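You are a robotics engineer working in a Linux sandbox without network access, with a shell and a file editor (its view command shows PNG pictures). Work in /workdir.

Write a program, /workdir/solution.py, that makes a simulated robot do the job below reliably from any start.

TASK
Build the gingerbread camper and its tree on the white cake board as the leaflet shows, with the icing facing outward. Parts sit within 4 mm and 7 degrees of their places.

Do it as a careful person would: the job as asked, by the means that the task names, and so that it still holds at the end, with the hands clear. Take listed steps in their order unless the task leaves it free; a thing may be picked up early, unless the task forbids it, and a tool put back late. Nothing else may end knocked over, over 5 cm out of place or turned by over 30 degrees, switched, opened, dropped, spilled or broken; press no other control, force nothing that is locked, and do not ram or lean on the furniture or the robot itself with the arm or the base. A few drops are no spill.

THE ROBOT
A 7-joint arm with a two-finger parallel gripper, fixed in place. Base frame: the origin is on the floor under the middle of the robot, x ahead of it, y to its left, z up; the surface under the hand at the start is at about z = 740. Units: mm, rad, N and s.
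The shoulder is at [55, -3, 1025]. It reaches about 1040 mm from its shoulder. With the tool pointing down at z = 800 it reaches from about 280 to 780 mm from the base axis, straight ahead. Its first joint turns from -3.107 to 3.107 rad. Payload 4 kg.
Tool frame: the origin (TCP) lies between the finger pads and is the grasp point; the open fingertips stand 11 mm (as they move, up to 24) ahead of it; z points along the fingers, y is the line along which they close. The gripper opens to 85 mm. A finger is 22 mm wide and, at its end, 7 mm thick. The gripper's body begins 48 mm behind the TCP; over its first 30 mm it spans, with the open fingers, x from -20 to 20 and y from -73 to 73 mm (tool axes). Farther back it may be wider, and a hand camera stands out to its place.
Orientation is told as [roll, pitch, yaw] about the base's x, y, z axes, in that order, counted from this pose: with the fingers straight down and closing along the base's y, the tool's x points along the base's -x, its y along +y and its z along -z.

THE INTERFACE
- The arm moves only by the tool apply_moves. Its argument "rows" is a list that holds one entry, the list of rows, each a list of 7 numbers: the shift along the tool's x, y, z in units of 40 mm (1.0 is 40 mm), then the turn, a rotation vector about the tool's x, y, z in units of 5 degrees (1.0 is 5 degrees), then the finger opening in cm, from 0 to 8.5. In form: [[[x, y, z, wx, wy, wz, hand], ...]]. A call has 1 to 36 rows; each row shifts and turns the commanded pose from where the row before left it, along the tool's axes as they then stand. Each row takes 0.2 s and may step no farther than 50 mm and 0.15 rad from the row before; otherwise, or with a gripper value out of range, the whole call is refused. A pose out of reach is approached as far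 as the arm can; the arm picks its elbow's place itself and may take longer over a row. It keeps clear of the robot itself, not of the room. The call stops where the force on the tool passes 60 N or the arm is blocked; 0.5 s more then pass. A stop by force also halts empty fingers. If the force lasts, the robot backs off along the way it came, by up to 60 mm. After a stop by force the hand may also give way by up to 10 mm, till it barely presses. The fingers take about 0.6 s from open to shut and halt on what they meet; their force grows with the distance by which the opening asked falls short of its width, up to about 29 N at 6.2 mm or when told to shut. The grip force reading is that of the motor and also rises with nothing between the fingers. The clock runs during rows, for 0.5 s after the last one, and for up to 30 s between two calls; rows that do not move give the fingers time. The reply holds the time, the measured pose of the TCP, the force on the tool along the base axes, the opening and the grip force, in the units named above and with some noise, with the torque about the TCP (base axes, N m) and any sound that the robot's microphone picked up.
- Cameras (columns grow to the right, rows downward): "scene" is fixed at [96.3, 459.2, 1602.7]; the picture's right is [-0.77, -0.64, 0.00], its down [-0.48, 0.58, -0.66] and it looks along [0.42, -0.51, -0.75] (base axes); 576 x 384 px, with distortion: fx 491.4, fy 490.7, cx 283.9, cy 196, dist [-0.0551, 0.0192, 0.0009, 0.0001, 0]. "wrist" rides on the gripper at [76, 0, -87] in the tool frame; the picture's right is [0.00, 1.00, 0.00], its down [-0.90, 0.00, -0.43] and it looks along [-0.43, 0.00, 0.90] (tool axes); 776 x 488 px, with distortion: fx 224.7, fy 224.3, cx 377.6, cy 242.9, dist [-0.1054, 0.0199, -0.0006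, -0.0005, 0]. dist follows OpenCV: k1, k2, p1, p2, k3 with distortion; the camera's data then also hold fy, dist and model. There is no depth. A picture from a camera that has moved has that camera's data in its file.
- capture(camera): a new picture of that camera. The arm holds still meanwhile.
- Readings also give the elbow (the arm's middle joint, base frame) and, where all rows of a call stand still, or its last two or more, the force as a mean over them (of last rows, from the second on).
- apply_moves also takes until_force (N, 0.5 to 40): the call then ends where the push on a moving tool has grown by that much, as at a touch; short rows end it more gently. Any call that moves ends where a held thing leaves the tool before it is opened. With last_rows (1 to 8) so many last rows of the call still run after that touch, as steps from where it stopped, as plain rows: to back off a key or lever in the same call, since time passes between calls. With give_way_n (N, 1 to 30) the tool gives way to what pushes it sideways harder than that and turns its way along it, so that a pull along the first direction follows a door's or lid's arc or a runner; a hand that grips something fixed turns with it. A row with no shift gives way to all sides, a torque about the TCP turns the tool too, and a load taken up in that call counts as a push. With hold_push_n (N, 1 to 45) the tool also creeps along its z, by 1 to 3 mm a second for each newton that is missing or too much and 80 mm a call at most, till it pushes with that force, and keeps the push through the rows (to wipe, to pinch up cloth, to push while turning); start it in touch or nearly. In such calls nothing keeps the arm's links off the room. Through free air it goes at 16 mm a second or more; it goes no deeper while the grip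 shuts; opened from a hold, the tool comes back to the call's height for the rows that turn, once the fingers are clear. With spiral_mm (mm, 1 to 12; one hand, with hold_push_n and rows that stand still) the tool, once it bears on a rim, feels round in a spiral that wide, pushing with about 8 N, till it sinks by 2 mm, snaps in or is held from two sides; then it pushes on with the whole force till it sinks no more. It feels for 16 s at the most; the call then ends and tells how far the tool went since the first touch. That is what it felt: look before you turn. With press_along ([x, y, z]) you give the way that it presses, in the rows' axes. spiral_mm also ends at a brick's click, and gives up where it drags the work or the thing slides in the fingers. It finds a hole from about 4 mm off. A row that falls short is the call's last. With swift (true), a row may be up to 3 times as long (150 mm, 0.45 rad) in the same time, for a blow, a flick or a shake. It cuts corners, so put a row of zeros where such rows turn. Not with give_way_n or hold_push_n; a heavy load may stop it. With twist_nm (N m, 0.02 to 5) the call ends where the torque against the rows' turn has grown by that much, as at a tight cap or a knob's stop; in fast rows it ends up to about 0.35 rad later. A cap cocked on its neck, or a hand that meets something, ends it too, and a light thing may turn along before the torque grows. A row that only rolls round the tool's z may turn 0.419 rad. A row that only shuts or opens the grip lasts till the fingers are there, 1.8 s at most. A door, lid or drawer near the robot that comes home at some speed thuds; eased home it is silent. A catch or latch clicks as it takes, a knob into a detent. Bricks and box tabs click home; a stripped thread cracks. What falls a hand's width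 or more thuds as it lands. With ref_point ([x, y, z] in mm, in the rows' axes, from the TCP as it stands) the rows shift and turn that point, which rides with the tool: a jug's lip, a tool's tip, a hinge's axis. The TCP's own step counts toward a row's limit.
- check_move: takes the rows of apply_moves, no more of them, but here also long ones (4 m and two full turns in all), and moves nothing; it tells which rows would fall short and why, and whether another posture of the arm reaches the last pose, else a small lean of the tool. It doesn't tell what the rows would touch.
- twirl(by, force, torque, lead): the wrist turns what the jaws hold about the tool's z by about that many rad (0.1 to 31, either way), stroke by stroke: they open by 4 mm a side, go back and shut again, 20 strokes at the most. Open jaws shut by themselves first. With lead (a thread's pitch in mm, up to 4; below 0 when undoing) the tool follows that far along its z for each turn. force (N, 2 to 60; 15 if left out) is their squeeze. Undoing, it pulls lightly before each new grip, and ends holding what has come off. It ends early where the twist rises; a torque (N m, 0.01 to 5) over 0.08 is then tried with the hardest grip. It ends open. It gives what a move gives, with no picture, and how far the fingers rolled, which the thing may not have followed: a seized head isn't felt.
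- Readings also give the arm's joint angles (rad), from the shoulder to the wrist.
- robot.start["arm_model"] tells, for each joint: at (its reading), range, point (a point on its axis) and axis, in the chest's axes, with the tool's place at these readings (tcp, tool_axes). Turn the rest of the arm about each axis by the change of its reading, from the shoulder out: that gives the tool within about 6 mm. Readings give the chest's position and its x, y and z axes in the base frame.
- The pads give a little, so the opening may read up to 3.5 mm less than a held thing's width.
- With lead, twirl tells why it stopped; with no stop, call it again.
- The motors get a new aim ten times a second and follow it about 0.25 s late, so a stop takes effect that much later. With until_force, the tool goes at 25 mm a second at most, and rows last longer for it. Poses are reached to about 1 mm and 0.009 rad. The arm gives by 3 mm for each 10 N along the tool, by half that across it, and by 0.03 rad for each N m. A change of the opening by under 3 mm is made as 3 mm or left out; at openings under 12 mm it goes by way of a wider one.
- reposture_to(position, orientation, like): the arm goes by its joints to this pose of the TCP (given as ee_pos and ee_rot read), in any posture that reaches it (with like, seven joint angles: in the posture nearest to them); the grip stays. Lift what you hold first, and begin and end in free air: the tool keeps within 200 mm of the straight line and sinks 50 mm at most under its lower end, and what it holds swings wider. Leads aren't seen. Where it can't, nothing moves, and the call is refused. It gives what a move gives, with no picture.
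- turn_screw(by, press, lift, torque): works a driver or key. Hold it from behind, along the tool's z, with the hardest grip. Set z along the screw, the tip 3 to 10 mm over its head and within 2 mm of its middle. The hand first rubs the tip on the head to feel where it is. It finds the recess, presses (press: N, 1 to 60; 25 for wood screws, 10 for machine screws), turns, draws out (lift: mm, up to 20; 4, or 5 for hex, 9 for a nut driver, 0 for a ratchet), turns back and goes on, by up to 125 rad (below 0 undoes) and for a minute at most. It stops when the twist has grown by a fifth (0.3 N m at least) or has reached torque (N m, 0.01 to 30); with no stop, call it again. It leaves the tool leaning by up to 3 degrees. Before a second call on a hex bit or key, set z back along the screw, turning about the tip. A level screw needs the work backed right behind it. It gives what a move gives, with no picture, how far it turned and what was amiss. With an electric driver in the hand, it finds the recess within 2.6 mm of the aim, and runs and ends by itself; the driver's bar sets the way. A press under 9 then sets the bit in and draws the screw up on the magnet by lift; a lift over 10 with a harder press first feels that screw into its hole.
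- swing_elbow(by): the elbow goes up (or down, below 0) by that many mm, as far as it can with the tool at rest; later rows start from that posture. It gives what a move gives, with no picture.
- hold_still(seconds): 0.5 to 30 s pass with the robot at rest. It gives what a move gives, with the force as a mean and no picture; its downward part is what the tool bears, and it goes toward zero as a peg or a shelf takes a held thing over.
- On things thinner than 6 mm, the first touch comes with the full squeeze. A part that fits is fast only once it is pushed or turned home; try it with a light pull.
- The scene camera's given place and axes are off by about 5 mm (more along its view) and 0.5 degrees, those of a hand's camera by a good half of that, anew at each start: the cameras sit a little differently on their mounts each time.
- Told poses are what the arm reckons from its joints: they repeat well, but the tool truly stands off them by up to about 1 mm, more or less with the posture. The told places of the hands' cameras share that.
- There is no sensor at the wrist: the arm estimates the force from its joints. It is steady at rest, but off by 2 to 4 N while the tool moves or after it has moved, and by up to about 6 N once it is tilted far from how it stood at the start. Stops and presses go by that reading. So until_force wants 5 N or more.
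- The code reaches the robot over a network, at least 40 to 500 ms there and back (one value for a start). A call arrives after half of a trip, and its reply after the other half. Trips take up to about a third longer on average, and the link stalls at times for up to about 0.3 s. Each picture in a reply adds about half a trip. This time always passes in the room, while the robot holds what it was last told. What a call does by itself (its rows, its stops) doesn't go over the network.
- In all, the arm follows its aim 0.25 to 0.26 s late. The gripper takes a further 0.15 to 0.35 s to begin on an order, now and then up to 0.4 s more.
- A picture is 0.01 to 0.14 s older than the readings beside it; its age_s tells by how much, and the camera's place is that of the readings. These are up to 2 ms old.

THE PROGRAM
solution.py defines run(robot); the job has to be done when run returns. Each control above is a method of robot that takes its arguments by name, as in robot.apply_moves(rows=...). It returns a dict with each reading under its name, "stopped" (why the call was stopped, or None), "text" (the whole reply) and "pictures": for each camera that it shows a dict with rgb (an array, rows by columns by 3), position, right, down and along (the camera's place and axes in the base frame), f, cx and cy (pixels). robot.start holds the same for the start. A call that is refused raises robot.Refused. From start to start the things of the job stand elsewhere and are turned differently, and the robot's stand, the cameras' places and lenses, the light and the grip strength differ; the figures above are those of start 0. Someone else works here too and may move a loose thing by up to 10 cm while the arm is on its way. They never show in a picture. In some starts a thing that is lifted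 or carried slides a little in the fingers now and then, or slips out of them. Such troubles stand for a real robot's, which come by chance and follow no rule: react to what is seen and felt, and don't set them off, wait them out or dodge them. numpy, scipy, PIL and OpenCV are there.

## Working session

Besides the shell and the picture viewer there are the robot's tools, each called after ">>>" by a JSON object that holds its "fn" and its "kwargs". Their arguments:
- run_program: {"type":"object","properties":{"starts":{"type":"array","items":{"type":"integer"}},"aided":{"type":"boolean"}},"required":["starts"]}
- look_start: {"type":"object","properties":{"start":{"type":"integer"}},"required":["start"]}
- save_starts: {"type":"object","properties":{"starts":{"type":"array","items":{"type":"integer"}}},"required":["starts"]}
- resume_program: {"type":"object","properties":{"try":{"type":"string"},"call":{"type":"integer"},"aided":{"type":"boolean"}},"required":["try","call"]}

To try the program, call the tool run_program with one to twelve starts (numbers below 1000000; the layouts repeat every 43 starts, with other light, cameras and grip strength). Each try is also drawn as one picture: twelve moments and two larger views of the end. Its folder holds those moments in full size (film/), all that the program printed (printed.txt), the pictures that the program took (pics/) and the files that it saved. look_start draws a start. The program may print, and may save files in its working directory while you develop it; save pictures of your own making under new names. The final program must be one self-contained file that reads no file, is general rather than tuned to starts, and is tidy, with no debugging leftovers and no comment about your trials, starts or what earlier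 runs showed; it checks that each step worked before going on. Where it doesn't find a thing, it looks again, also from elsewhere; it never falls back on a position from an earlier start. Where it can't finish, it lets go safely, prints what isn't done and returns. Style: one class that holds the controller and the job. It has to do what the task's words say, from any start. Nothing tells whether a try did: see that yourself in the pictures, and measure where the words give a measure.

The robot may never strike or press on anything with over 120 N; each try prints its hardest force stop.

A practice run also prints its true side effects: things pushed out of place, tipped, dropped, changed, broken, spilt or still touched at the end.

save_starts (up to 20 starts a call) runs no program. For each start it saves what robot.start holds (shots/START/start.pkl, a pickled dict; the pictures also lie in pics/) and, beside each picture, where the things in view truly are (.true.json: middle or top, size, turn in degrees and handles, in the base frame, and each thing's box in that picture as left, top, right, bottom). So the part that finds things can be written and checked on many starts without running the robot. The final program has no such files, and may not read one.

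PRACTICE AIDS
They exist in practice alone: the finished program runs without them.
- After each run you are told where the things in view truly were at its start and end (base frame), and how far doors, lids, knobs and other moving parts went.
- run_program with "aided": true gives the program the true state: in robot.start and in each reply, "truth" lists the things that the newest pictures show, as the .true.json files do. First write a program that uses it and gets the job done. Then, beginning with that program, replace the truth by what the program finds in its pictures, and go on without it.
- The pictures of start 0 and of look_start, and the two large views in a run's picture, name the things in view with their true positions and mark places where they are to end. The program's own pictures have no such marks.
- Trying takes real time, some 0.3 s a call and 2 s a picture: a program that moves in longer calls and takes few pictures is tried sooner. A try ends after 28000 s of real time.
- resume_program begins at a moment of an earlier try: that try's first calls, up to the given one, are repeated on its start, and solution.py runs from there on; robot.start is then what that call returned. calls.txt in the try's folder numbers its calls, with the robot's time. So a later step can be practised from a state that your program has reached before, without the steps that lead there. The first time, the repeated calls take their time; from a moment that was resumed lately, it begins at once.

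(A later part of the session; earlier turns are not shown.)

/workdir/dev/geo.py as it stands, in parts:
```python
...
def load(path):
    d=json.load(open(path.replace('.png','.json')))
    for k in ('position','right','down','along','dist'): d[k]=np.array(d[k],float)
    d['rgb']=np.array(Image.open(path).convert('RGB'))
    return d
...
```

```bash
cd /workdir; sed -n '1,/STEP second/p' runs/059_start176/log.txt | cut -c1-170; python - <<'E'
import pickle,numpy as np
from scipy.spatial.transform import Rotation
for n in range(6,14):
    d=pickle.load(open(f'/workdir/runs/059_start176/v{n:03d}.pkl','rb'))
    print(n,d['by'],d['reply']['ee_pos'],np.degrees(d['reply']['ee_rot']).round(),[t['centre'] for t in d['truth'] if t['name']=='leaflet'])
for n in range(50,66):
    d=pickle.load(open(f'/workdir/runs/059_start156/v{n:03d}.pkl','rb'))
    print(n,d['by'],d['reply']['ee_pos'],np.degrees(d['reply']['ee_rot']).round(),d['reply']['joint angles'])
E
sed -n '/STEP roof/,/STEP yellow/p' runs/059_start176/log.txt | cut -c1-170
```

```text
   search cake board: [506.2 -70.7 762.    0.    0.  -82.4] merit 0.81
   search cake board: [498.2 -78.7 762.    0.    0.  -81.8] merit 0.92
calibration [-0.83  2.19  1.27 -0.43  0.42  0.22  5.62  0.23 -0.06] [0.21 0.23 0.1  0.05 0.05 0.04 0.04 0.03 0.04] 0.995593220338983
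   search large holder: [509.1 246.4 762.    0.    0.  -76.6] merit 0.53
   search large holder: [502.4 229.5 762.    0.    0.  -77. ] merit 0.62
   search small holder: [ 376.  -378.   762.     0.     0.   -85.4] merit 0.66
   search small holder: [ 373.2 -385.3  762.     0.     0.   -85.6] merit 0.76
   search roof: [778.1 -62.1 740.    0.    0.   96.6] merit 0.21
   search roof: [ 743.6 -119.4  740.    -0.    -0.  -105.6] merit 0.05
   search roof: [795.4 -68.2 740.    0.    0.   99.6] merit 0.22
   search roof: [ 810.2  142.2  740.    -0.    -0.  -170.1] merit 0.06
   search roof: [ 937.5 -286.4  740.    -0.    -0.   -96.9] merit 0.06
   search roof: [ 562.  -352.6  740.     0.     0.     2.3] merit 0.71
   search roof: [ 562.3 -353.1  740.     0.     0.     2.3] merit 0.77
STEP first wheel 93.1
   plan first wheel: cost 0.2 cake board heading 90 pitch 0 lean 0 goal 1
   v14 fit small holder: [ 0.33  0.14 -0.02] +-[0.09 0.06 0.06] share 0.89 n 664 colour 0.83 area 22004 least 0.84
   v14 fit first wheel: [-0.05 -0.02] +-[0.26 0.14] share 0.90 n 121 colour 0.74 area 726 least 0.81
   v15 fit small holder: [ 0.11 -0.15 -0.01] +-[0.07 0.04 0.04] share 0.87 n 702 colour 0.83 area 41845 least 0.68
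   v15 fit first wheel: [-0.01  0.  ] +-[0.14 0.09] share 0.97 n 166 colour 0.76 area 1737 least 0.92
   v16 fit first wheel: [-0.43  0.15] +-[0.12 0.09] share 0.89 n 142 colour 0.72 area 3679 least 0.82
   aside [ 0.05 -0.12  0.09  0.   -0.17 -0.13]
   grip asked 43.55 gap 44.0 force 2.3 [-0.6, -0.1, 1.8]
   closed 44.0 2.7 [-0.5, 0.1, 1.6] [ 0.14  0.41  0.09  0.   -0.17 -0.18]
   lifted 44.0 2.1 [-1.7, -1.3, -1.0]
   v17 fit cake board: [0.01 0.34 0.01] +-[0.13 0.1  0.07] share 1.00 n 425 colour 0.93 area 21273 least 1.00
   v18 fit cake board: [ 0.07 -0.25 -0.  ] +-[0.12 0.08 0.06] share 1.00 n 400 colour 0.90 area 35444 least 1.00
   v19 fit cake board: [-0.07  0.17 -0.01] +-[0.13 0.07 0.05] share 1.00 n 343 colour 0.85 area 40104 least 1.00
   above [ 0.27  0.1  -0.2   0.11 -0.11 -0.07] -244
   down [ 0.3  -0.1  -0.9   0.11 -0.11 -0.07] [-1.0, -1.2, 1.2]
   seated [-0.52 -0.46 -0.1 ] [-0.5, -0.9, 0.3] 44.0 2.6
   v20 fit first wheel: [ 0.02 -0.58 -0.21 -0.31 -0.28 -0.03] +-[0.2  0.56 1.07 0.74 1.89 0.71] share 0.95 n 158 colour 0.74 area 1681 least 0.71
STEP second wheel 132.8
6 calibrate [555.2, -71.0, 912.9] [ 0.  0. 28.] [[793.0, -2.0, 873.0]]
7 find [538.4, 193.8, 953.2] [ -0.  -0. -61.] [[793.0, -2.0, 873.0]]
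8 find [327.9, -416.1, 952.2] [   0.    0. -140.] []
9 find [783.9, -124.1, 953.3] [  9.  -1. -95.] [[806.0, -6.0, 873.0]]
10 find [800.4, -8.4, 953.7] [-11.  -1.  85.] [[828.0, -6.0, 873.0]]
11 find [790.2, -128.3, 1032.5] [ 16.  -1. -95.] [[828.0, -6.0, 873.0]]
12 find [413.8, -437.5, 1071.4] [   0.    0. -135.] []
13 find [527.8, -402.5, 951.4] [   0.   -0. -125.] []
50 reach_for [313.0, -827.9, 916.1] [-0. 54. 61.] [-0.969, 1.278, 0.279, 0.454, 0.644, 1.012, -1.321]
51 reach_for [312.7, -828.6, 807.9] [-0. 54. 61.] [-0.955, 1.415, 0.337, 0.49, 0.653, 0.895, -1.466]
52 reach_for [314.5, -828.7, 771.4] [-0. 54. 61.] [-0.955, 1.484, 0.349, 0.449, 0.651, 0.885, -1.497]
53 pick [314.3, -827.6, 789.3] [-0. 54. 62.] [-0.946, 1.443, 0.358, 0.497, 0.654, 0.869, -1.497]
54 carry [604.2, -253.3, 924.2] [  1.  53. 156.] [-0.897, 0.623, -0.632, 2.131, 2.623, 0.546, -2.429]
55 recheck [587.1, -312.7, 951.9] [   0.    0. -115.] [-0.319, 0.834, 0.536, 0.955, 2.745, -1.438, -1.25]
56 carry [601.0, -251.7, 980.0] [  0.  56. 156.] [-0.574, 0.405, -0.159, 2.138, 3.067, 0.374, -3.014]
57 carry [599.9, -252.3, 827.0] [  0.  56. 156.] [-0.913, 0.958, -0.648, 2.203, 2.868, 0.932, -2.498]
58 carry [601.0, -252.0, 806.2] [  0.  56. 156.] [-0.899, 1.021, -0.637, 2.192, 2.883, 0.986, -2.498]
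59 inspect [601.5, -251.8, 829.7] [  0.  55. 156.] [-0.908, 0.941, -0.651, 2.194, 2.841, 0.906, -2.485]
60 reach_for [612.6, -256.5, 917.5] [   0.    0. -114.] [-0.202, 0.85, 0.539, 1.044, 2.735, -1.344, -1.316]
61 reach_for [611.5, -258.0, 830.6] [   0.    0. -114.] [-0.194, 0.941, 0.532, 1.162, 2.676, -1.154, -1.264]
62 reach_for [611.6, -255.8, 794.4] [   0.    0. -114.] [-0.199, 0.983, 0.504, 1.196, 2.667, -1.077, -1.248]
63 pick [611.0, -255.5, 810.9] [  -0.    0. -114.] [-0.194, 0.962, 0.517, 1.187, 2.672, -1.11, -1.251]
64 carry [440.2, -437.8, 924.7] [-0.  0. 94.] [-0.328, 1.349, 1.943, 1.204, 1.653, -1.984, -3.054]
65 carry [438.0, -438.1, 929.8] [ 0.  1. 93.] [-0.347, 1.384, 2.025, 1.199, 1.59, -2.051, -3.06]
STEP roof 352.3
   plan roof: cost 0.4 cake board heading 0 pitch 0 lean 0 goal 0
   v54 fit roof: [-0.36  0.57 -0.05] +-[0.1  0.09 0.11] share 0.95 n 606 colour 0.79 area 10585 least 0.93
   v55 fit roof: [ 0.43 -0.22  0.07] +-[0.06 0.08 0.09] share 0.83 n 579 colour 0.80 area 22355 least 0.80
   v56 fit roof: [-0.43  0.18] +-[0.06 0.05] share 0.82 n 616 colour 0.77 area 31710 least 0.80
   aside [-0.01 -0.08 -0.4   0.11  0.   -0.02]
   grip asked 25.55 gap 25.9 force 1.0 [0.0, -0.7, 3.9]
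   grip asked 24.20 gap 25.9 force 7.6 [-0.7, -0.7, 3.9]
   closed 25.9 7.6 [-0.7, -0.7, 3.9] [-0.02  0.29 -0.3   0.11  0.   -0.02]
   stopped: stopped in row 6: the held thing left the tool; the commanded pose is now the measured one [ 0.1  0.2 -0.1 -0.2 -0.   0. ] [-1.2, -0.7, -0.7] 0.0
   lifted 24.0 0.0 [-1.3, -0.7, -0.8]
   LOST
   PICK FAILED
   v57 fit roof: [-0.64 -0.62  0.1 ] +-[0.1  0.08 0.11] share 0.96 n 587 colour 0.79 area 10367 least 0.93
   v58 fit roof: [0.24 0.   0.04] +-[0.09 0.08 0.1 ] share 0.97 n 608 colour 0.79 area 11965 least 0.94
   plan roof: cost 0.4 cake board heading 0 pitch 0 lean 0 goal 0
   v59 fit roof: [ 0.1  -0.   -0.01] +-[0.1  0.08 0.11] share 0.92 n 562 colour 0.78 area 10674 least 0.87
   v60 fit roof: [-0.01  0.07  0.03] +-[0.06 0.08 0.09] share 0.83 n 584 colour 0.82 area 22554 least 0.80
   v61 fit roof: [ 0.01 -0.16] +-[0.05 0.05] share 0.81 n 607 colour 0.78 area 31716 least 0.80
   aside [ 0.12  0.02  0.41 -0.17  0.    0.11]
   grip asked 25.55 gap 25.9 force 0.3 [-0.8, -2.9, 1.7]
   grip asked 24.20 gap 25.9 force 7.5 [0.0, -2.3, 1.0]
   closed 25.9 7.5 [0.0, -2.3, 1.0] [-0.09  0.15  0.51 -0.11  0.    0.11]
   lifted 25.9 7.4 [-1.6, -0.3, -1.9]
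   v62 fit roof: [-0.11  0.22  0.15 -0.05  0.  ] +-[0.07 0.07 0.11 0.1  0.07] share 0.85 n 613 colour 0.78 area 29978 least 0.79
   v63 fit roof: [-0.   -0.01  7.   -0.17 -0.09] +-[0.07 0.07 0.12 0.12 0.08] share 0.84 n 613 colour 0.77 area 27747 least 0.80
   v63 fit cake board: [ 0.15  0.1  -0.08] +-[0.09 0.15 0.09] share 0.95 n 263 colour 0.92 area 24834 least 0.90
   v64 fit roof: [ 0.01 -0.03  0.06 -0.02  0.03] +-[0.07 0.07 0.12 0.12 0.08] share 0.84 n 617 colour 0.76 area 27737 least 0.78
   v64 fit cake board: [-0.04  0.02 -0.06] +-[0.13 0.18 0.11] share 0.95 n 215 colour 0.92 area 28223 least 0.87
   above [-0.19  0.26  0.3   0.   -0.13 -0.07] -263
   down [-0.51  0.42  0.1   0.   -0.13 -0.07] [-0.5, -0.4, 0.8]
   seated [ 0.42  0.35 -0.2 ] [0.4, 0.0, 0.7] 25.9 6.9
   v65 fit roof: [-0.09  0.21 -0.38  0.41 -0.06  0.04] +-[0.08 0.09 0.2  0.43 0.17 0.1 ] share 0.86 n 572 colour 0.78 area 20025 least 0.74
STEP yellow gumdrop 425.7
```

```bash
cd /workdir && wc -l src/*.py && cat dev/mk.sh && sed -n 1,420p src/c_job.py
```

```text
  243 src/a_models.py
  312 src/b_vision.py
  870 src/c_job.py
 1425 total
#!/bin/bash
cd /workdir
if [ "$1" = final ]; then cat src/a_models.py src/b_vision.py src/c_job.py | grep -v '#DBG' | cat -s > /tmp/s.py; python3 - <<'P'
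import re
s=''.join(l for f in ('a_models','b_vision','c_job') for l in open(f'/workdir/src/{f}.py') if '#DBG' not in l)
s=re.sub(r'\n\n\n+(    )',r'\n\n\1',s); s=re.sub(r'\n\n\n\n+','\n\n\n',s)
open('/workdir/solution.py','w').write(s)
P
else cat src/a_models.py src/b_vision.py src/c_job.py > solution.py; fi
python3 -m py_compile solution.py && wc -l solution.py

def log(*words): print(*words, file=open("log.txt", "a"))  #DBG

BOARD, LARGE, SMALL, ROOF, HAND = "cake board", "large holder", "small holder", "roof", "hand"
CLEAR_LEVEL = TABLE + 152.0
SWING_RADIUS = 580.0
WORK_AREA = [np.array([x, y]) for x in (100.0, 600.0) for y in (-750.0, -250.0, 250.0)]
LEVEL_TOOL = np.diag([-1.0, 1.0, -1.0])

# The leaflet's steps in their order: name, shape, where it waits, where it goes, and the turns
# about the upright that leave it as good.
STEPS = [
    ("first wheel", "wheel", (SMALL, pose(-46, -10, 8.5)), (BOARD, pose(-59, 52.5, 8.5, 180)), (0, 180)),
    ("second wheel", "wheel", (SMALL, pose(46, -10, 8.5)), (BOARD, pose(-59, -52.5, 8.5)), (0, 180)),
    ("rear wall", "end wall", (LARGE, pose(48, 75)), (BOARD, pose(-99, 0, 0, -90)), (0,)),
    ("front wall", "end wall", (LARGE, pose(-48, 75)), (BOARD, pose(25, 0, 0, 90)), (0,)),
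    ("window side", "window side", (LARGE, pose(yaw=180)), (BOARD, pose(-37, 37, 0, 180)), (0,)),
    ("door side", "door side", (LARGE, pose(0, -75)), (BOARD, pose(-37, -37)), (0,)),
    (ROOF, "roof", (None, None), (BOARD, pose(-37, 0, 82)), (0,)),
    *[(f"{colour} gumdrop", f"{colour} gumdrop", (SMALL, pose(x, -55)), (ROOF, pose(*RINGS[colour], 7)),
       tuple(range(0, 360, 30))) for colour, x in (("yellow", 0), ("green", -55), ("red", 55))],
    ("forked tree", "forked tree", (SMALL, pose(-46, 45)), (BOARD, pose(93, 0)), (0, 180)),
    ("pointed tree", "pointed tree", (SMALL, pose(46, 45, -13)), (BOARD, pose(93, 0, 0, 90)), (0, 180)),
]

# For each sort of part: its width between the fingers, the fingertips' height on it, how far at
# most under its width the fingers are sent, the grip force to reach, and how deep it goes into its place.
HOLDS = {"wheel": (44, -6, 1.3, 2.0, 13), "wall": (7, 43, 0.97, 2.2, 12), "side": (7, 59, 0.97, 2.2, 12),
         "roof": (26, 8.6, 2.2, 3.4, 9), "gumdrop": (16.4, 6.5, 0.85, 1.6, 4),
         "forked": (7, 42, 0.97, 2.0, 12), "pointed": (7, 74, 0.97, 2.0, 72)}

# The headings and pitches from which the hand may take a part; walls, sides and trees are plates.
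APPROACHES = {"roof": ((0, 180, 90, 270), (0, 10, 20, 30, 38, 46, 54)), "wheel": ((90, 270), (0, 10, 20, 30)),
              "gumdrop": (range(0, 360, 30), (0,)), "plate": ((0, 180), (0, 10, 20, 30))}

# The tops that a loose gumdrop may lie on: their height and half sizes.
TOPS = {ROOF: (7, (73, 50)), SMALL: (0, (90, 75)), LARGE: (0, (95, 100)), BOARD: (0, (140, 85))}


def hand_boxes(opening):
    """Boxes (low and high corners, with y taken without its sign) that hold the hand, camera and wrist."""
    inner, tip = opening / 2, fingertip(opening)
    boxes = [((-11, inner, tip - 38), (11, inner + 8, tip)), ((-14, inner, tip - 45), (14, inner + 24, tip - 30)),
             ((-38, 0, tip - 125), (38, 45, tip - 75)), ((-47, 0, -340), (47, 47, tip - 125)),
             ((30, 0, -125), (103, 25, -70)), ((0, 0, -180), (88, 48, -130))]
    for back, part in ((45, 0.0), (55, 0.25), (65, 0.5), (75, 0.75), (85, 1.0)):
        width = (1 - part) * (inner + 34) + part * (66 + opening / 12)
        boxes.append(((-20, inner, tip - back - 10 - 15 * part), (20, width, tip - back)))
    return np.array(boxes, float)


def wrap(angle):
    return (angle + np.pi) % (2 * np.pi) - np.pi


class CamperBuilder:
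    """Finds the kit, then fetches and seats its parts in the leaflet's order."""

    def __init__(self, robot):
        self.robot = robot
        self.reply = robot.start
        self.bias, self.pose_pairs = np.zeros(3), []
        self.aim = self.tool()
        self.opening = min(85.0, float(robot.start["grip_width"]))
        self.correction, self.headroom, self.seen_at = np.eye(4), 0.0, {}
        joints = np.array(robot.start["arm_model"]["point"], float)
        self.shoulder = np.r_[joints[0, :2], joints[1, 2]] + robot.start["chest position"]
        self.arm_length = np.linalg.norm(joints[3] - joints[1]) + np.linalg.norm(joints[5] - joints[3])
        self.hand_length = np.linalg.norm(robot.start["arm_model"]["tcp"] - joints[5])
        self.things = {name: SimpleNamespace(name=name, kind=kind, shape=SHAPES[kind], host=None, seat=None)
                       for name, kind in ((BOARD, "board"), (LARGE, LARGE), (SMALL, SMALL))}
        for name, kind, (host, seat), (goal_host, goal), turns in STEPS:
            sort = next(word for word in kind.split() if word in HOLDS)
            width, grip_level, squeeze, firmness, entry = HOLDS[sort]
            self.things[name] = SimpleNamespace(
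                name=name, kind=kind, sort=sort, shape=SHAPES[kind], host=host, seat=seat, home=seat, source=None,
                goal_host=goal_host, goals=[goal @ pose(yaw=turn) for turn in turns], width=width,
                grip_level=grip_level, squeeze=squeeze, firmness=firmness, entry=entry, done=False)
        self.parts = [self.things[step[0]] for step in STEPS]

    # ---- moving the arm

    def tool(self):
        result = pose(*(self.reply["ee_pos"] + self.bias))
        result[:3, :3] = Rotation.from_euler("xyz", self.reply["ee_rot"]).as_matrix() @ LEVEL_TOOL
        return result

    def stretch(self, tool):
        """How much longer than the straight arm the way from the shoulder to the wrist is."""
        return np.linalg.norm(tool[:3, 3] - self.hand_length * tool[:3, 2] - self.shoulder) - self.arm_length

    def eased(self, tool, pivot=None, margin=12.0):
        """The pose, leaned outward about its TCP or a pivot just enough to be this far within reach."""
        pivot = tool[:3, 3] if pivot is None else pivot
        outward = (pivot - self.shoulder) * (1, 1, 0)
        axis = np.cross(outward, UP) / np.linalg.norm(outward)
        for _ in range(30):
            excess = self.stretch(tool) + margin
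            if excess < 0.2:
                break
            tool = nudge([*pivot, *axis * min(2.0, excess / 7)]) @ shifted(tool, -pivot)
        return tool

    def polar(self, tool):
        """Radius, bearing, height, the camera side's heading from the outward way, and the lean."""
        offset = tool[:3, 3] - self.shoulder
        bearing = np.arctan2(offset[1], offset[0])
        axis = np.cross(-UP, tool[:3, 2])
        lean = axis * np.arccos(np.clip(-tool[2, 2], -1, 1)) / (np.linalg.norm(axis) + 1e-12)
        level = Rotation.from_rotvec(-lean).as_matrix() @ tool[:3, :3]
        heading = wrap(np.arctan2(level[1, 0], level[0, 0]) - bearing)
        lean = Rotation.from_euler("z", -bearing).apply(lean)
        return np.array([np.hypot(*offset[:2]), bearing, tool[2, 3], heading, *lean[:2]])

    def from_polar(self, values):
        radius, bearing, height, heading, *lean = values
        return (pose(*self.shoulder[:2], height, np.degrees(bearing))
                @ nudge([radius, 0, 0, *np.degrees(lean), 0]) @ pose(yaw=np.degrees(heading), roll=180))

    def follow(self, path, **options):
        """Sends a path of near poses as rows; tells why it stopped early, if it did."""
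        while path:
            batch, path = path[:36], path[36:]
            steps = [difference(*pair) for pair in zip([self.aim] + batch, batch)]
            rows = [[*(step[:3] / 40).tolist(), *(step[3:] / 5).tolist(), self.opening / 10] for step in steps]
            self.reply, self.aim = self.robot.apply_moves(rows=[rows], **options), batch[-1]
            lag, stopped = difference(self.aim, self.tool()), self.reply["stopped"]
            if "heard" in self.reply["text"]: log("   HEARD", [l for l in self.reply["text"].split("\n") if "heard" in l], self.reply["t"])  #DBG
            if stopped:
                log("   stopped:", self.reply["stopped"], lag.round(1), self.reply["wrist_force"], self.reply["finger_force"])  #DBG
                self.aim = self.tool()
                if "left the tool" not in stopped or not self.holding():
                    return stopped
                nearest = int(np.argmin([np.linalg.norm(difference(self.aim, target)) for target in batch]))
                path = self.straight(self.aim, batch[nearest], 20.0) + batch[nearest + 1:] + path
            elif np.linalg.norm(np.array(steps)[:, :3], axis=1).sum() > 40:
                if np.linalg.norm(lag[:3]) > 3.5: log("   lag", lag.round(1), [l for l in self.reply["text"].split("\n") if "reach" in l], self.reply["joint angles"])  #DBG
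                self.aim = self.aim @ nudge(0.6 * lag)
        return None

    def straight(self, start, target, stride, turn=6.0):
        step = difference(start, target)
        count = max(1, int(np.ceil(max(np.linalg.norm(step[:3]) / stride, np.linalg.norm(step[3:]) / turn))))
        return [start @ nudge(step * k / count) for k in range(1, count + 1)]

    def line(self, target, stride=25.0, **options):
        return self.follow(self.straight(self.aim, target, stride), **options)

    def settle(self, target):
        """Brings the measured pose onto the target."""
        for _ in range(3):
            error = difference(self.tool(), target)
            if np.linalg.norm(error[:3]) < 0.45 and np.linalg.norm(error[3:]) < 0.3:
                break
            wanted = self.aim @ nudge(0.8 * error)
            self.line(wanted, 4.0)
            self.aim = self.aim @ nudge(0.5 * difference(self.aim, target))

    def clear_height(self):
        """The TCP height at which the hand and what it holds pass over everything."""
        hang = fingertip(0)
        for thing in self.riders(HAND):
            hang = max(hang, -(moved(thing.seat, thing.shape.corners) @ self.aim[2, :3]).min())
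        return CLEAR_LEVEL + self.headroom + hang

    def swing(self, stops, **options):
        """Goes on through these polar poses, round the robot rather than across it."""
        path = [self.aim]
        for first, last in zip(stops, stops[1:]):
            span = np.abs(last - first) / (30, 30 / max(first[0], last[0]), 30, 0.12, 0.08, 0.08)
            count = int(np.ceil(max(np.linalg.norm(span[:3]), span[3] + abs(last[1] - first[1]) / 0.12, *span[4:])))
            for values in np.linspace(first, last, count + 1)[1:]:
                path += self.straight(path[-1], self.eased(self.from_polar(values)), 40.0, 8.0)
        return self.follow(path[1:] or path, **options)

    def travel(self, target):
        """Up, across above everything, and gently down; true if it arrived. The wrist never turns through its stop."""
        here, there = self.polar(self.aim), self.polar(target)
        here[3] += 2 * np.pi * np.round((self.reply["joint angles"][6] - here[3]) / (2 * np.pi))
        if np.linalg.norm(target[:2, 3] - self.aim[:2, 3]) > 12 or abs(here[3] - there[3]) > 0.1:
            stops = [here] + [np.r_[stop[:2], max(stop[2], self.clear_height()), stop[3:]] for stop in (here, there)]
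            # The leaflet stands tall behind the kit, so the hand draws in before it goes far sideways.
            if abs(here[1] - there[1]) * max(here[0], there[0]) > 100:
                stops[2:2] = [np.r_[min(stop[0], SWING_RADIUS), stop[1:]] for stop in stops[1:]]
            if self.swing(stops):
                self.headroom += 40
                if self.headroom > 80:
                    raise RuntimeError("something is in the arm's way")
                return False
            if abs(self.reply["joint angles"][2]) > 0.9:
                self.reply = self.robot.swing_elbow(by=200)
            here = stops[-1]
            if np.allclose(here, there):
                return True
        lowering = there[2] < min(here[2], self.clear_height()) - 2
        return not self.swing([here, there], **({"until_force": 12} if lowering else {}))

    def rise(self):
        """Draws the hand straight up, clear of everything."""
        self.travel(shifted(self.aim, max(0.0, self.clear_height() - self.aim[2, 3]) * UP))

    def set_fingers(self, opening):
        self.opening = opening
        self.follow([self.aim])

    def grips_with(self, force):
        """Whether the fingers squeeze this hard; a reading close to it is averaged with further ones."""
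        readings = [self.reply["finger_force"]]
        while len(readings) < 4 and abs(np.mean(readings) - force) < 0.7 / len(readings):
            self.reply = self.robot.hold_still(seconds=0.5)
            readings.append(self.reply["finger_force"])
        return np.mean(readings) > force

    def holding(self):
        return self.grips_with(0.6)

    def grip(self, part, width):
        """Closes onto a part a little further each time, since a full squeeze would crack or dent it."""
        wide, asked = self.opening, width - 0.45
        for attempt in range(12):
            self.set_fingers(asked)
            gap = self.reply["grip_width"]
            log(f"   grip asked {asked:.2f} gap {gap} force {self.reply['finger_force']}", self.reply["wrist_force"])  #DBG
            if self.grips_with(part.firmness * max(0.68, 1 - 0.06 * attempt)):
                return True
            self.set_fingers(wide - 0.13 * (attempt % 4))
            # A gumdrop's width depends on where it is touched, so the fingers feel their way to it.
            felt = part.sort == "gumdrop"
            if attempt > 1 and gap < part.width - (3.0 if felt else 0.8):
                break
            asked = (gap if felt else width) - part.squeeze * min(1.0, 0.82 + 0.06 * attempt)
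        return False

    # ---- what is where

    def where(self, name, tool=None):
        """The pose of a thing, of the hand, or of the table for no name; None while it is not known."""
        if name is None:
            return np.eye(4)
        if name == HAND:
            return self.tool() if tool is None else tool
        thing = self.things[name]
        host = self.where(thing.host, tool)
        return None if host is None or thing.seat is None else host @ thing.seat

    def put(self, part, host, frame):
        part.host, part.seat = host, np.linalg.inv(self.where(host)) @ frame

    def ground_of(self, name):
        """The thing on the table that carries this one."""
        while name is not None and self.things[name].host is not None:
            name = self.things[name].host
        return name

    def level_of(self, name):
        """The height of a thing's top, or of the table for no name."""
        return TABLE if name is None else self.where(name)[2, 3] + TOPS[name][0]

    def support_under(self, origin, ray, height):
        """Where a ray passes this high over the first top under it, and the thing with that top."""
        for name in (*TOPS, None):
            point = origin + ray * (self.level_of(name) + height - origin[2]) / ray[2]
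            if name is None or (np.abs(moved(np.linalg.inv(self.where(name)), point)[:2]) < TOPS[name][1]).all():
                return point, name

    def riders(self, name):
        direct = [thing for thing in self.things.values() if thing.host == name]
        return direct + [rider for thing in direct for rider in self.riders(thing.name)]

    def known(self):
        return [thing for thing in self.things.values() if self.where(thing.name) is not None]

    def clearance(self, tool, opening, spared):
        """The least gap between the hand at this pose and the kit, but for the spared things."""
        points = np.vstack([moved(self.where(thing.name), thing.shape.points[::3])
                            for thing in self.known() if thing.name not in spared])
        points = moved(np.linalg.inv(tool), points[points[:, 2] > tool[2, 3] - 12])
        points[:, 1] = np.abs(points[:, 1])
        return min(np.linalg.norm(np.maximum(np.maximum(low - points, points - high), 0), axis=1).min(initial=99)
                   for low, high in hand_boxes(opening))

    # ---- seeing

    def match_readings(self, camera):
        """Tells the camera's told place on the tool apart from the steady offset of the TCP's reading."""
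        self.pose_pairs.append((shifted(self.tool(), -self.bias), camera))
        tools, cameras = np.array(self.pose_pairs).transpose(1, 0, 2, 3)
        prior = np.c_[np.zeros((3, 3)), 0.3 * np.eye(3)]
        terms = np.vstack([np.c_[tool[:3, :3], np.eye(3)] for tool in tools] + [prior])
        values = np.linalg.lstsq(terms, np.r_[(cameras - tools)[:, :3, 3].ravel(), 0, 0, 0], rcond=None)[0]
        mount, self.bias = pose(*values[:3]), values[3:]
        mount[:3, :3] = Rotation.from_matrix((np.linalg.inv(tools) @ cameras)[:, :3, :3]).mean().as_matrix()
        return mount

    def look(self):
        reply = self.robot.capture(camera="wrist")
        picture = reply["pictures"]["wrist"]
        self.truth = reply.get("truth")  #DBG
        view = make_view(picture, self.correction)
        view.tool = view.told @ np.linalg.inv(self.match_readings(view.told))
        view.blinds = [(make_shape(hand_faces(self.reply["grip_width"])), view.tool)]
        self.dump(view, picture)  #DBG
        return view

    def dump(self, view, picture):  #DBG
        import pickle, sys  #DBG
        self.count = getattr(self, "count", 0) + 1  #DBG
        state = {n: (t.host, t.seat) for n, t in self.things.items()}  #DBG
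        view.number = self.count  #DBG
        picture = {**picture, "rgb": cv2.imencode(".png", picture["rgb"])[1]}  #DBG
        pickle.dump(dict(picture=picture, reply={k: v for k, v in self.reply.items() if k != "pictures"}, truth=self.truth, state=state, correction=self.correction, tool=view.tool, bias=self.bias, by=next(n for n in (sys._getframe(k).f_code.co_name for k in (3, 4, 5)) if n not in ('look', '<listcomp>') and n != "look_from")), open(f"v{self.count:03d}.pkl", "wb"))  #DBG

    def refit(self, views, name, freedom, spread, reaches, pivot=None):
        """Fits a thing, with what rides on it, along some of the pivot's six freedoms; nothing is changed."""
        known = self.known()
        group = [name] + [rider.name for rider in self.riders(name)]
        chosen = [k for k, thing in enumerate(known) if thing.name in group]
        start = self.things[name].seat
        pivot = start if pivot is None else pivot
        offset = np.linalg.inv(pivot) @ start

        def seat_for(values):
            step = np.zeros(6)
            step[freedom] = values
            return pivot @ nudge(step) @ offset

        def arrange(values, view):
            self.things[name].seat = seat_for(values)
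            bodies = [(thing.shape, self.where(thing.name, view.tool)) for thing in known]
            self.things[name].seat = start
            return view.camera, bodies

        fit = fit_edges(views, arrange, chosen, spread, reaches)
        fit.seat = seat_for(fit.values)
        colours, areas = np.array([agreement(view, arrange(fit.values, view)[1], chosen) for view in views]).T
        fit.area = areas.sum()
        fit.colour = colours @ areas / max(1, fit.area)
        log(f"   v{getattr(views[-1], 'number', 0)} fit {name}: {fit.values.round(2)} +-{fit.doubt.round(2)} share {fit.share:.2f} n {fit.count} colour {fit.colour:.2f} area {areas.sum():.0f} least {fit.least_share:.2f}")  #DBG
        return fit

    def search(self, view, name, centres, radius):
        """The best pose for a thing on the table around these centres, and how well it fits."""
        level = TABLE if name == ROOF else TABLE + BASE_HEIGHT
        bodies = [(self.things[name].shape, np.eye(4))]
        bodies += [(rider.shape, rider.seat) for rider in self.things.values() if rider.host == name]
        view = copy(view)
        view.blinds = view.blinds + [(held.shape, self.where(held.name, view.tool)) for held in self.riders(HAND)]
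        found = [item for centre in centres for item in sweep(view, bodies, level, centre, radius)]
        best, best_merit = None, 0.0
        for _, guess in sorted(found, key=lambda item: -item[0])[:8]:
            def arrange(values, view, guess=guess):
                frame = guess @ pose(values[0], values[1], 0, values[2])
                return view.camera, [(shape, frame @ seat) for shape, seat in bodies]

            reaches = [5, 3, 2] if view.tool is None else [8, 5, 3, 2]
            fit = fit_edges([view], arrange, range(len(bodies)), [20, 20, 10], reaches)
            arranged = arrange(fit.values, view)[1]
            merit = fit.share * agreement(view, arranged, range(len(bodies)))[0] * min(1.0, fit.count / 150)
            if merit > best_merit:
                best, best_merit = arranged[0][1], merit
        log(f"   search {name}: {None if best is None else difference(np.eye(4), best).round(1)} merit {best_merit:.2f}")  #DBG
        return best, best_merit

    def heading_at(self, spot, turn):
        """The yaw of a tool over the spot whose camera side is turned this far from the outward way."""
        return bearing_of(spot[:2] - self.shoulder[:2]) + turn

    def look_from(self, spot, height, turn):
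        """A picture with the camera this high over the table, nearly above the spot."""
        tool = pose(*spot[:2], TABLE + height, self.heading_at(spot, turn), roll=180) @ pose(-60, 0, 87)
        if self.riders(HAND):
            tool[2, 3] = max(tool[2, 3], self.clear_height())
        for _ in range(3):
            if np.linalg.norm(tool[:2, 3] - self.shoulder[:2]) < 740:
                tool[:2, 3] += 0.5 * (spot[:2] - moved(self.eased(tool), [60, 0, -87])[:2])
        self.travel(self.eased(tool))
        return self.look()

    def find(self, name, hint=None):
        """Finds a thing that stands on the table: near the hint, by the scene camera, then all over."""
        def spots():
            if hint is not None:
                yield hint[:2], 300, 90
            guess, merit = self.search(make_view(self.robot.capture(camera="scene")["pictures"]["scene"]),
                                       name, WORK_AREA, 260)
            if merit > 0.2:
                yield guess[:2, 3], 300, -90
                yield guess[:2, 3], 380, 90
            for bearing in np.radians([-45, -75, -15, 15, -100, 45]):
                yield self.shoulder[:2] + 560 * np.array([np.cos(bearing), np.sin(bearing)]), 420, 90

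        self.things[name].seat = None
        for spot, height, turn in spots():
            for _ in range(2):
                guess, merit = self.search(self.look_from(spot, height, turn), name, [spot], 0.7 * height)
                if merit < 0.25:
                    break
                if name == ROOF and merit < 0.6 and self.find_fallen_roof(guess):
                    return
                if merit > 0.35 and np.linalg.norm(guess[:2, 3] - spot) < 110:
                    self.put(self.things[name], None, guess)
                    return
                spot, height = guess[:2, 3], 300
        raise RuntimeError(f"the {name} was not found")

    def find_fallen_roof(self, guess):
        """Fits the roof in all six freedoms round a guess, since it may lie on or lean against something."""
        views, fits = [self.look_from(guess[:2, 3], 330, turn) for turn in (90, 0, -90)], []
        for yaw in (0, 180):
            self.put(self.things[ROOF], None, guess @ pose(0, 0, 15, yaw))
            fits.append(self.refit(views, ROOF, range(6), [15] * 6, [16, 12, 8, 5, 3, 2]))
        fit = max(fits, key=lambda fit: fit.share * fit.colour)
        self.things[ROOF].seat = fit.seat if min(fit.share, fit.colour) > 0.6 else None
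        return self.things[ROOF].seat is not None

    def track(self, view, name):
        """Updates a thing, and all that it stands on, from a picture; false if one is not near its known place."""
        if name is None:
            return True
        if not self.track(view, self.things[name].host):
```

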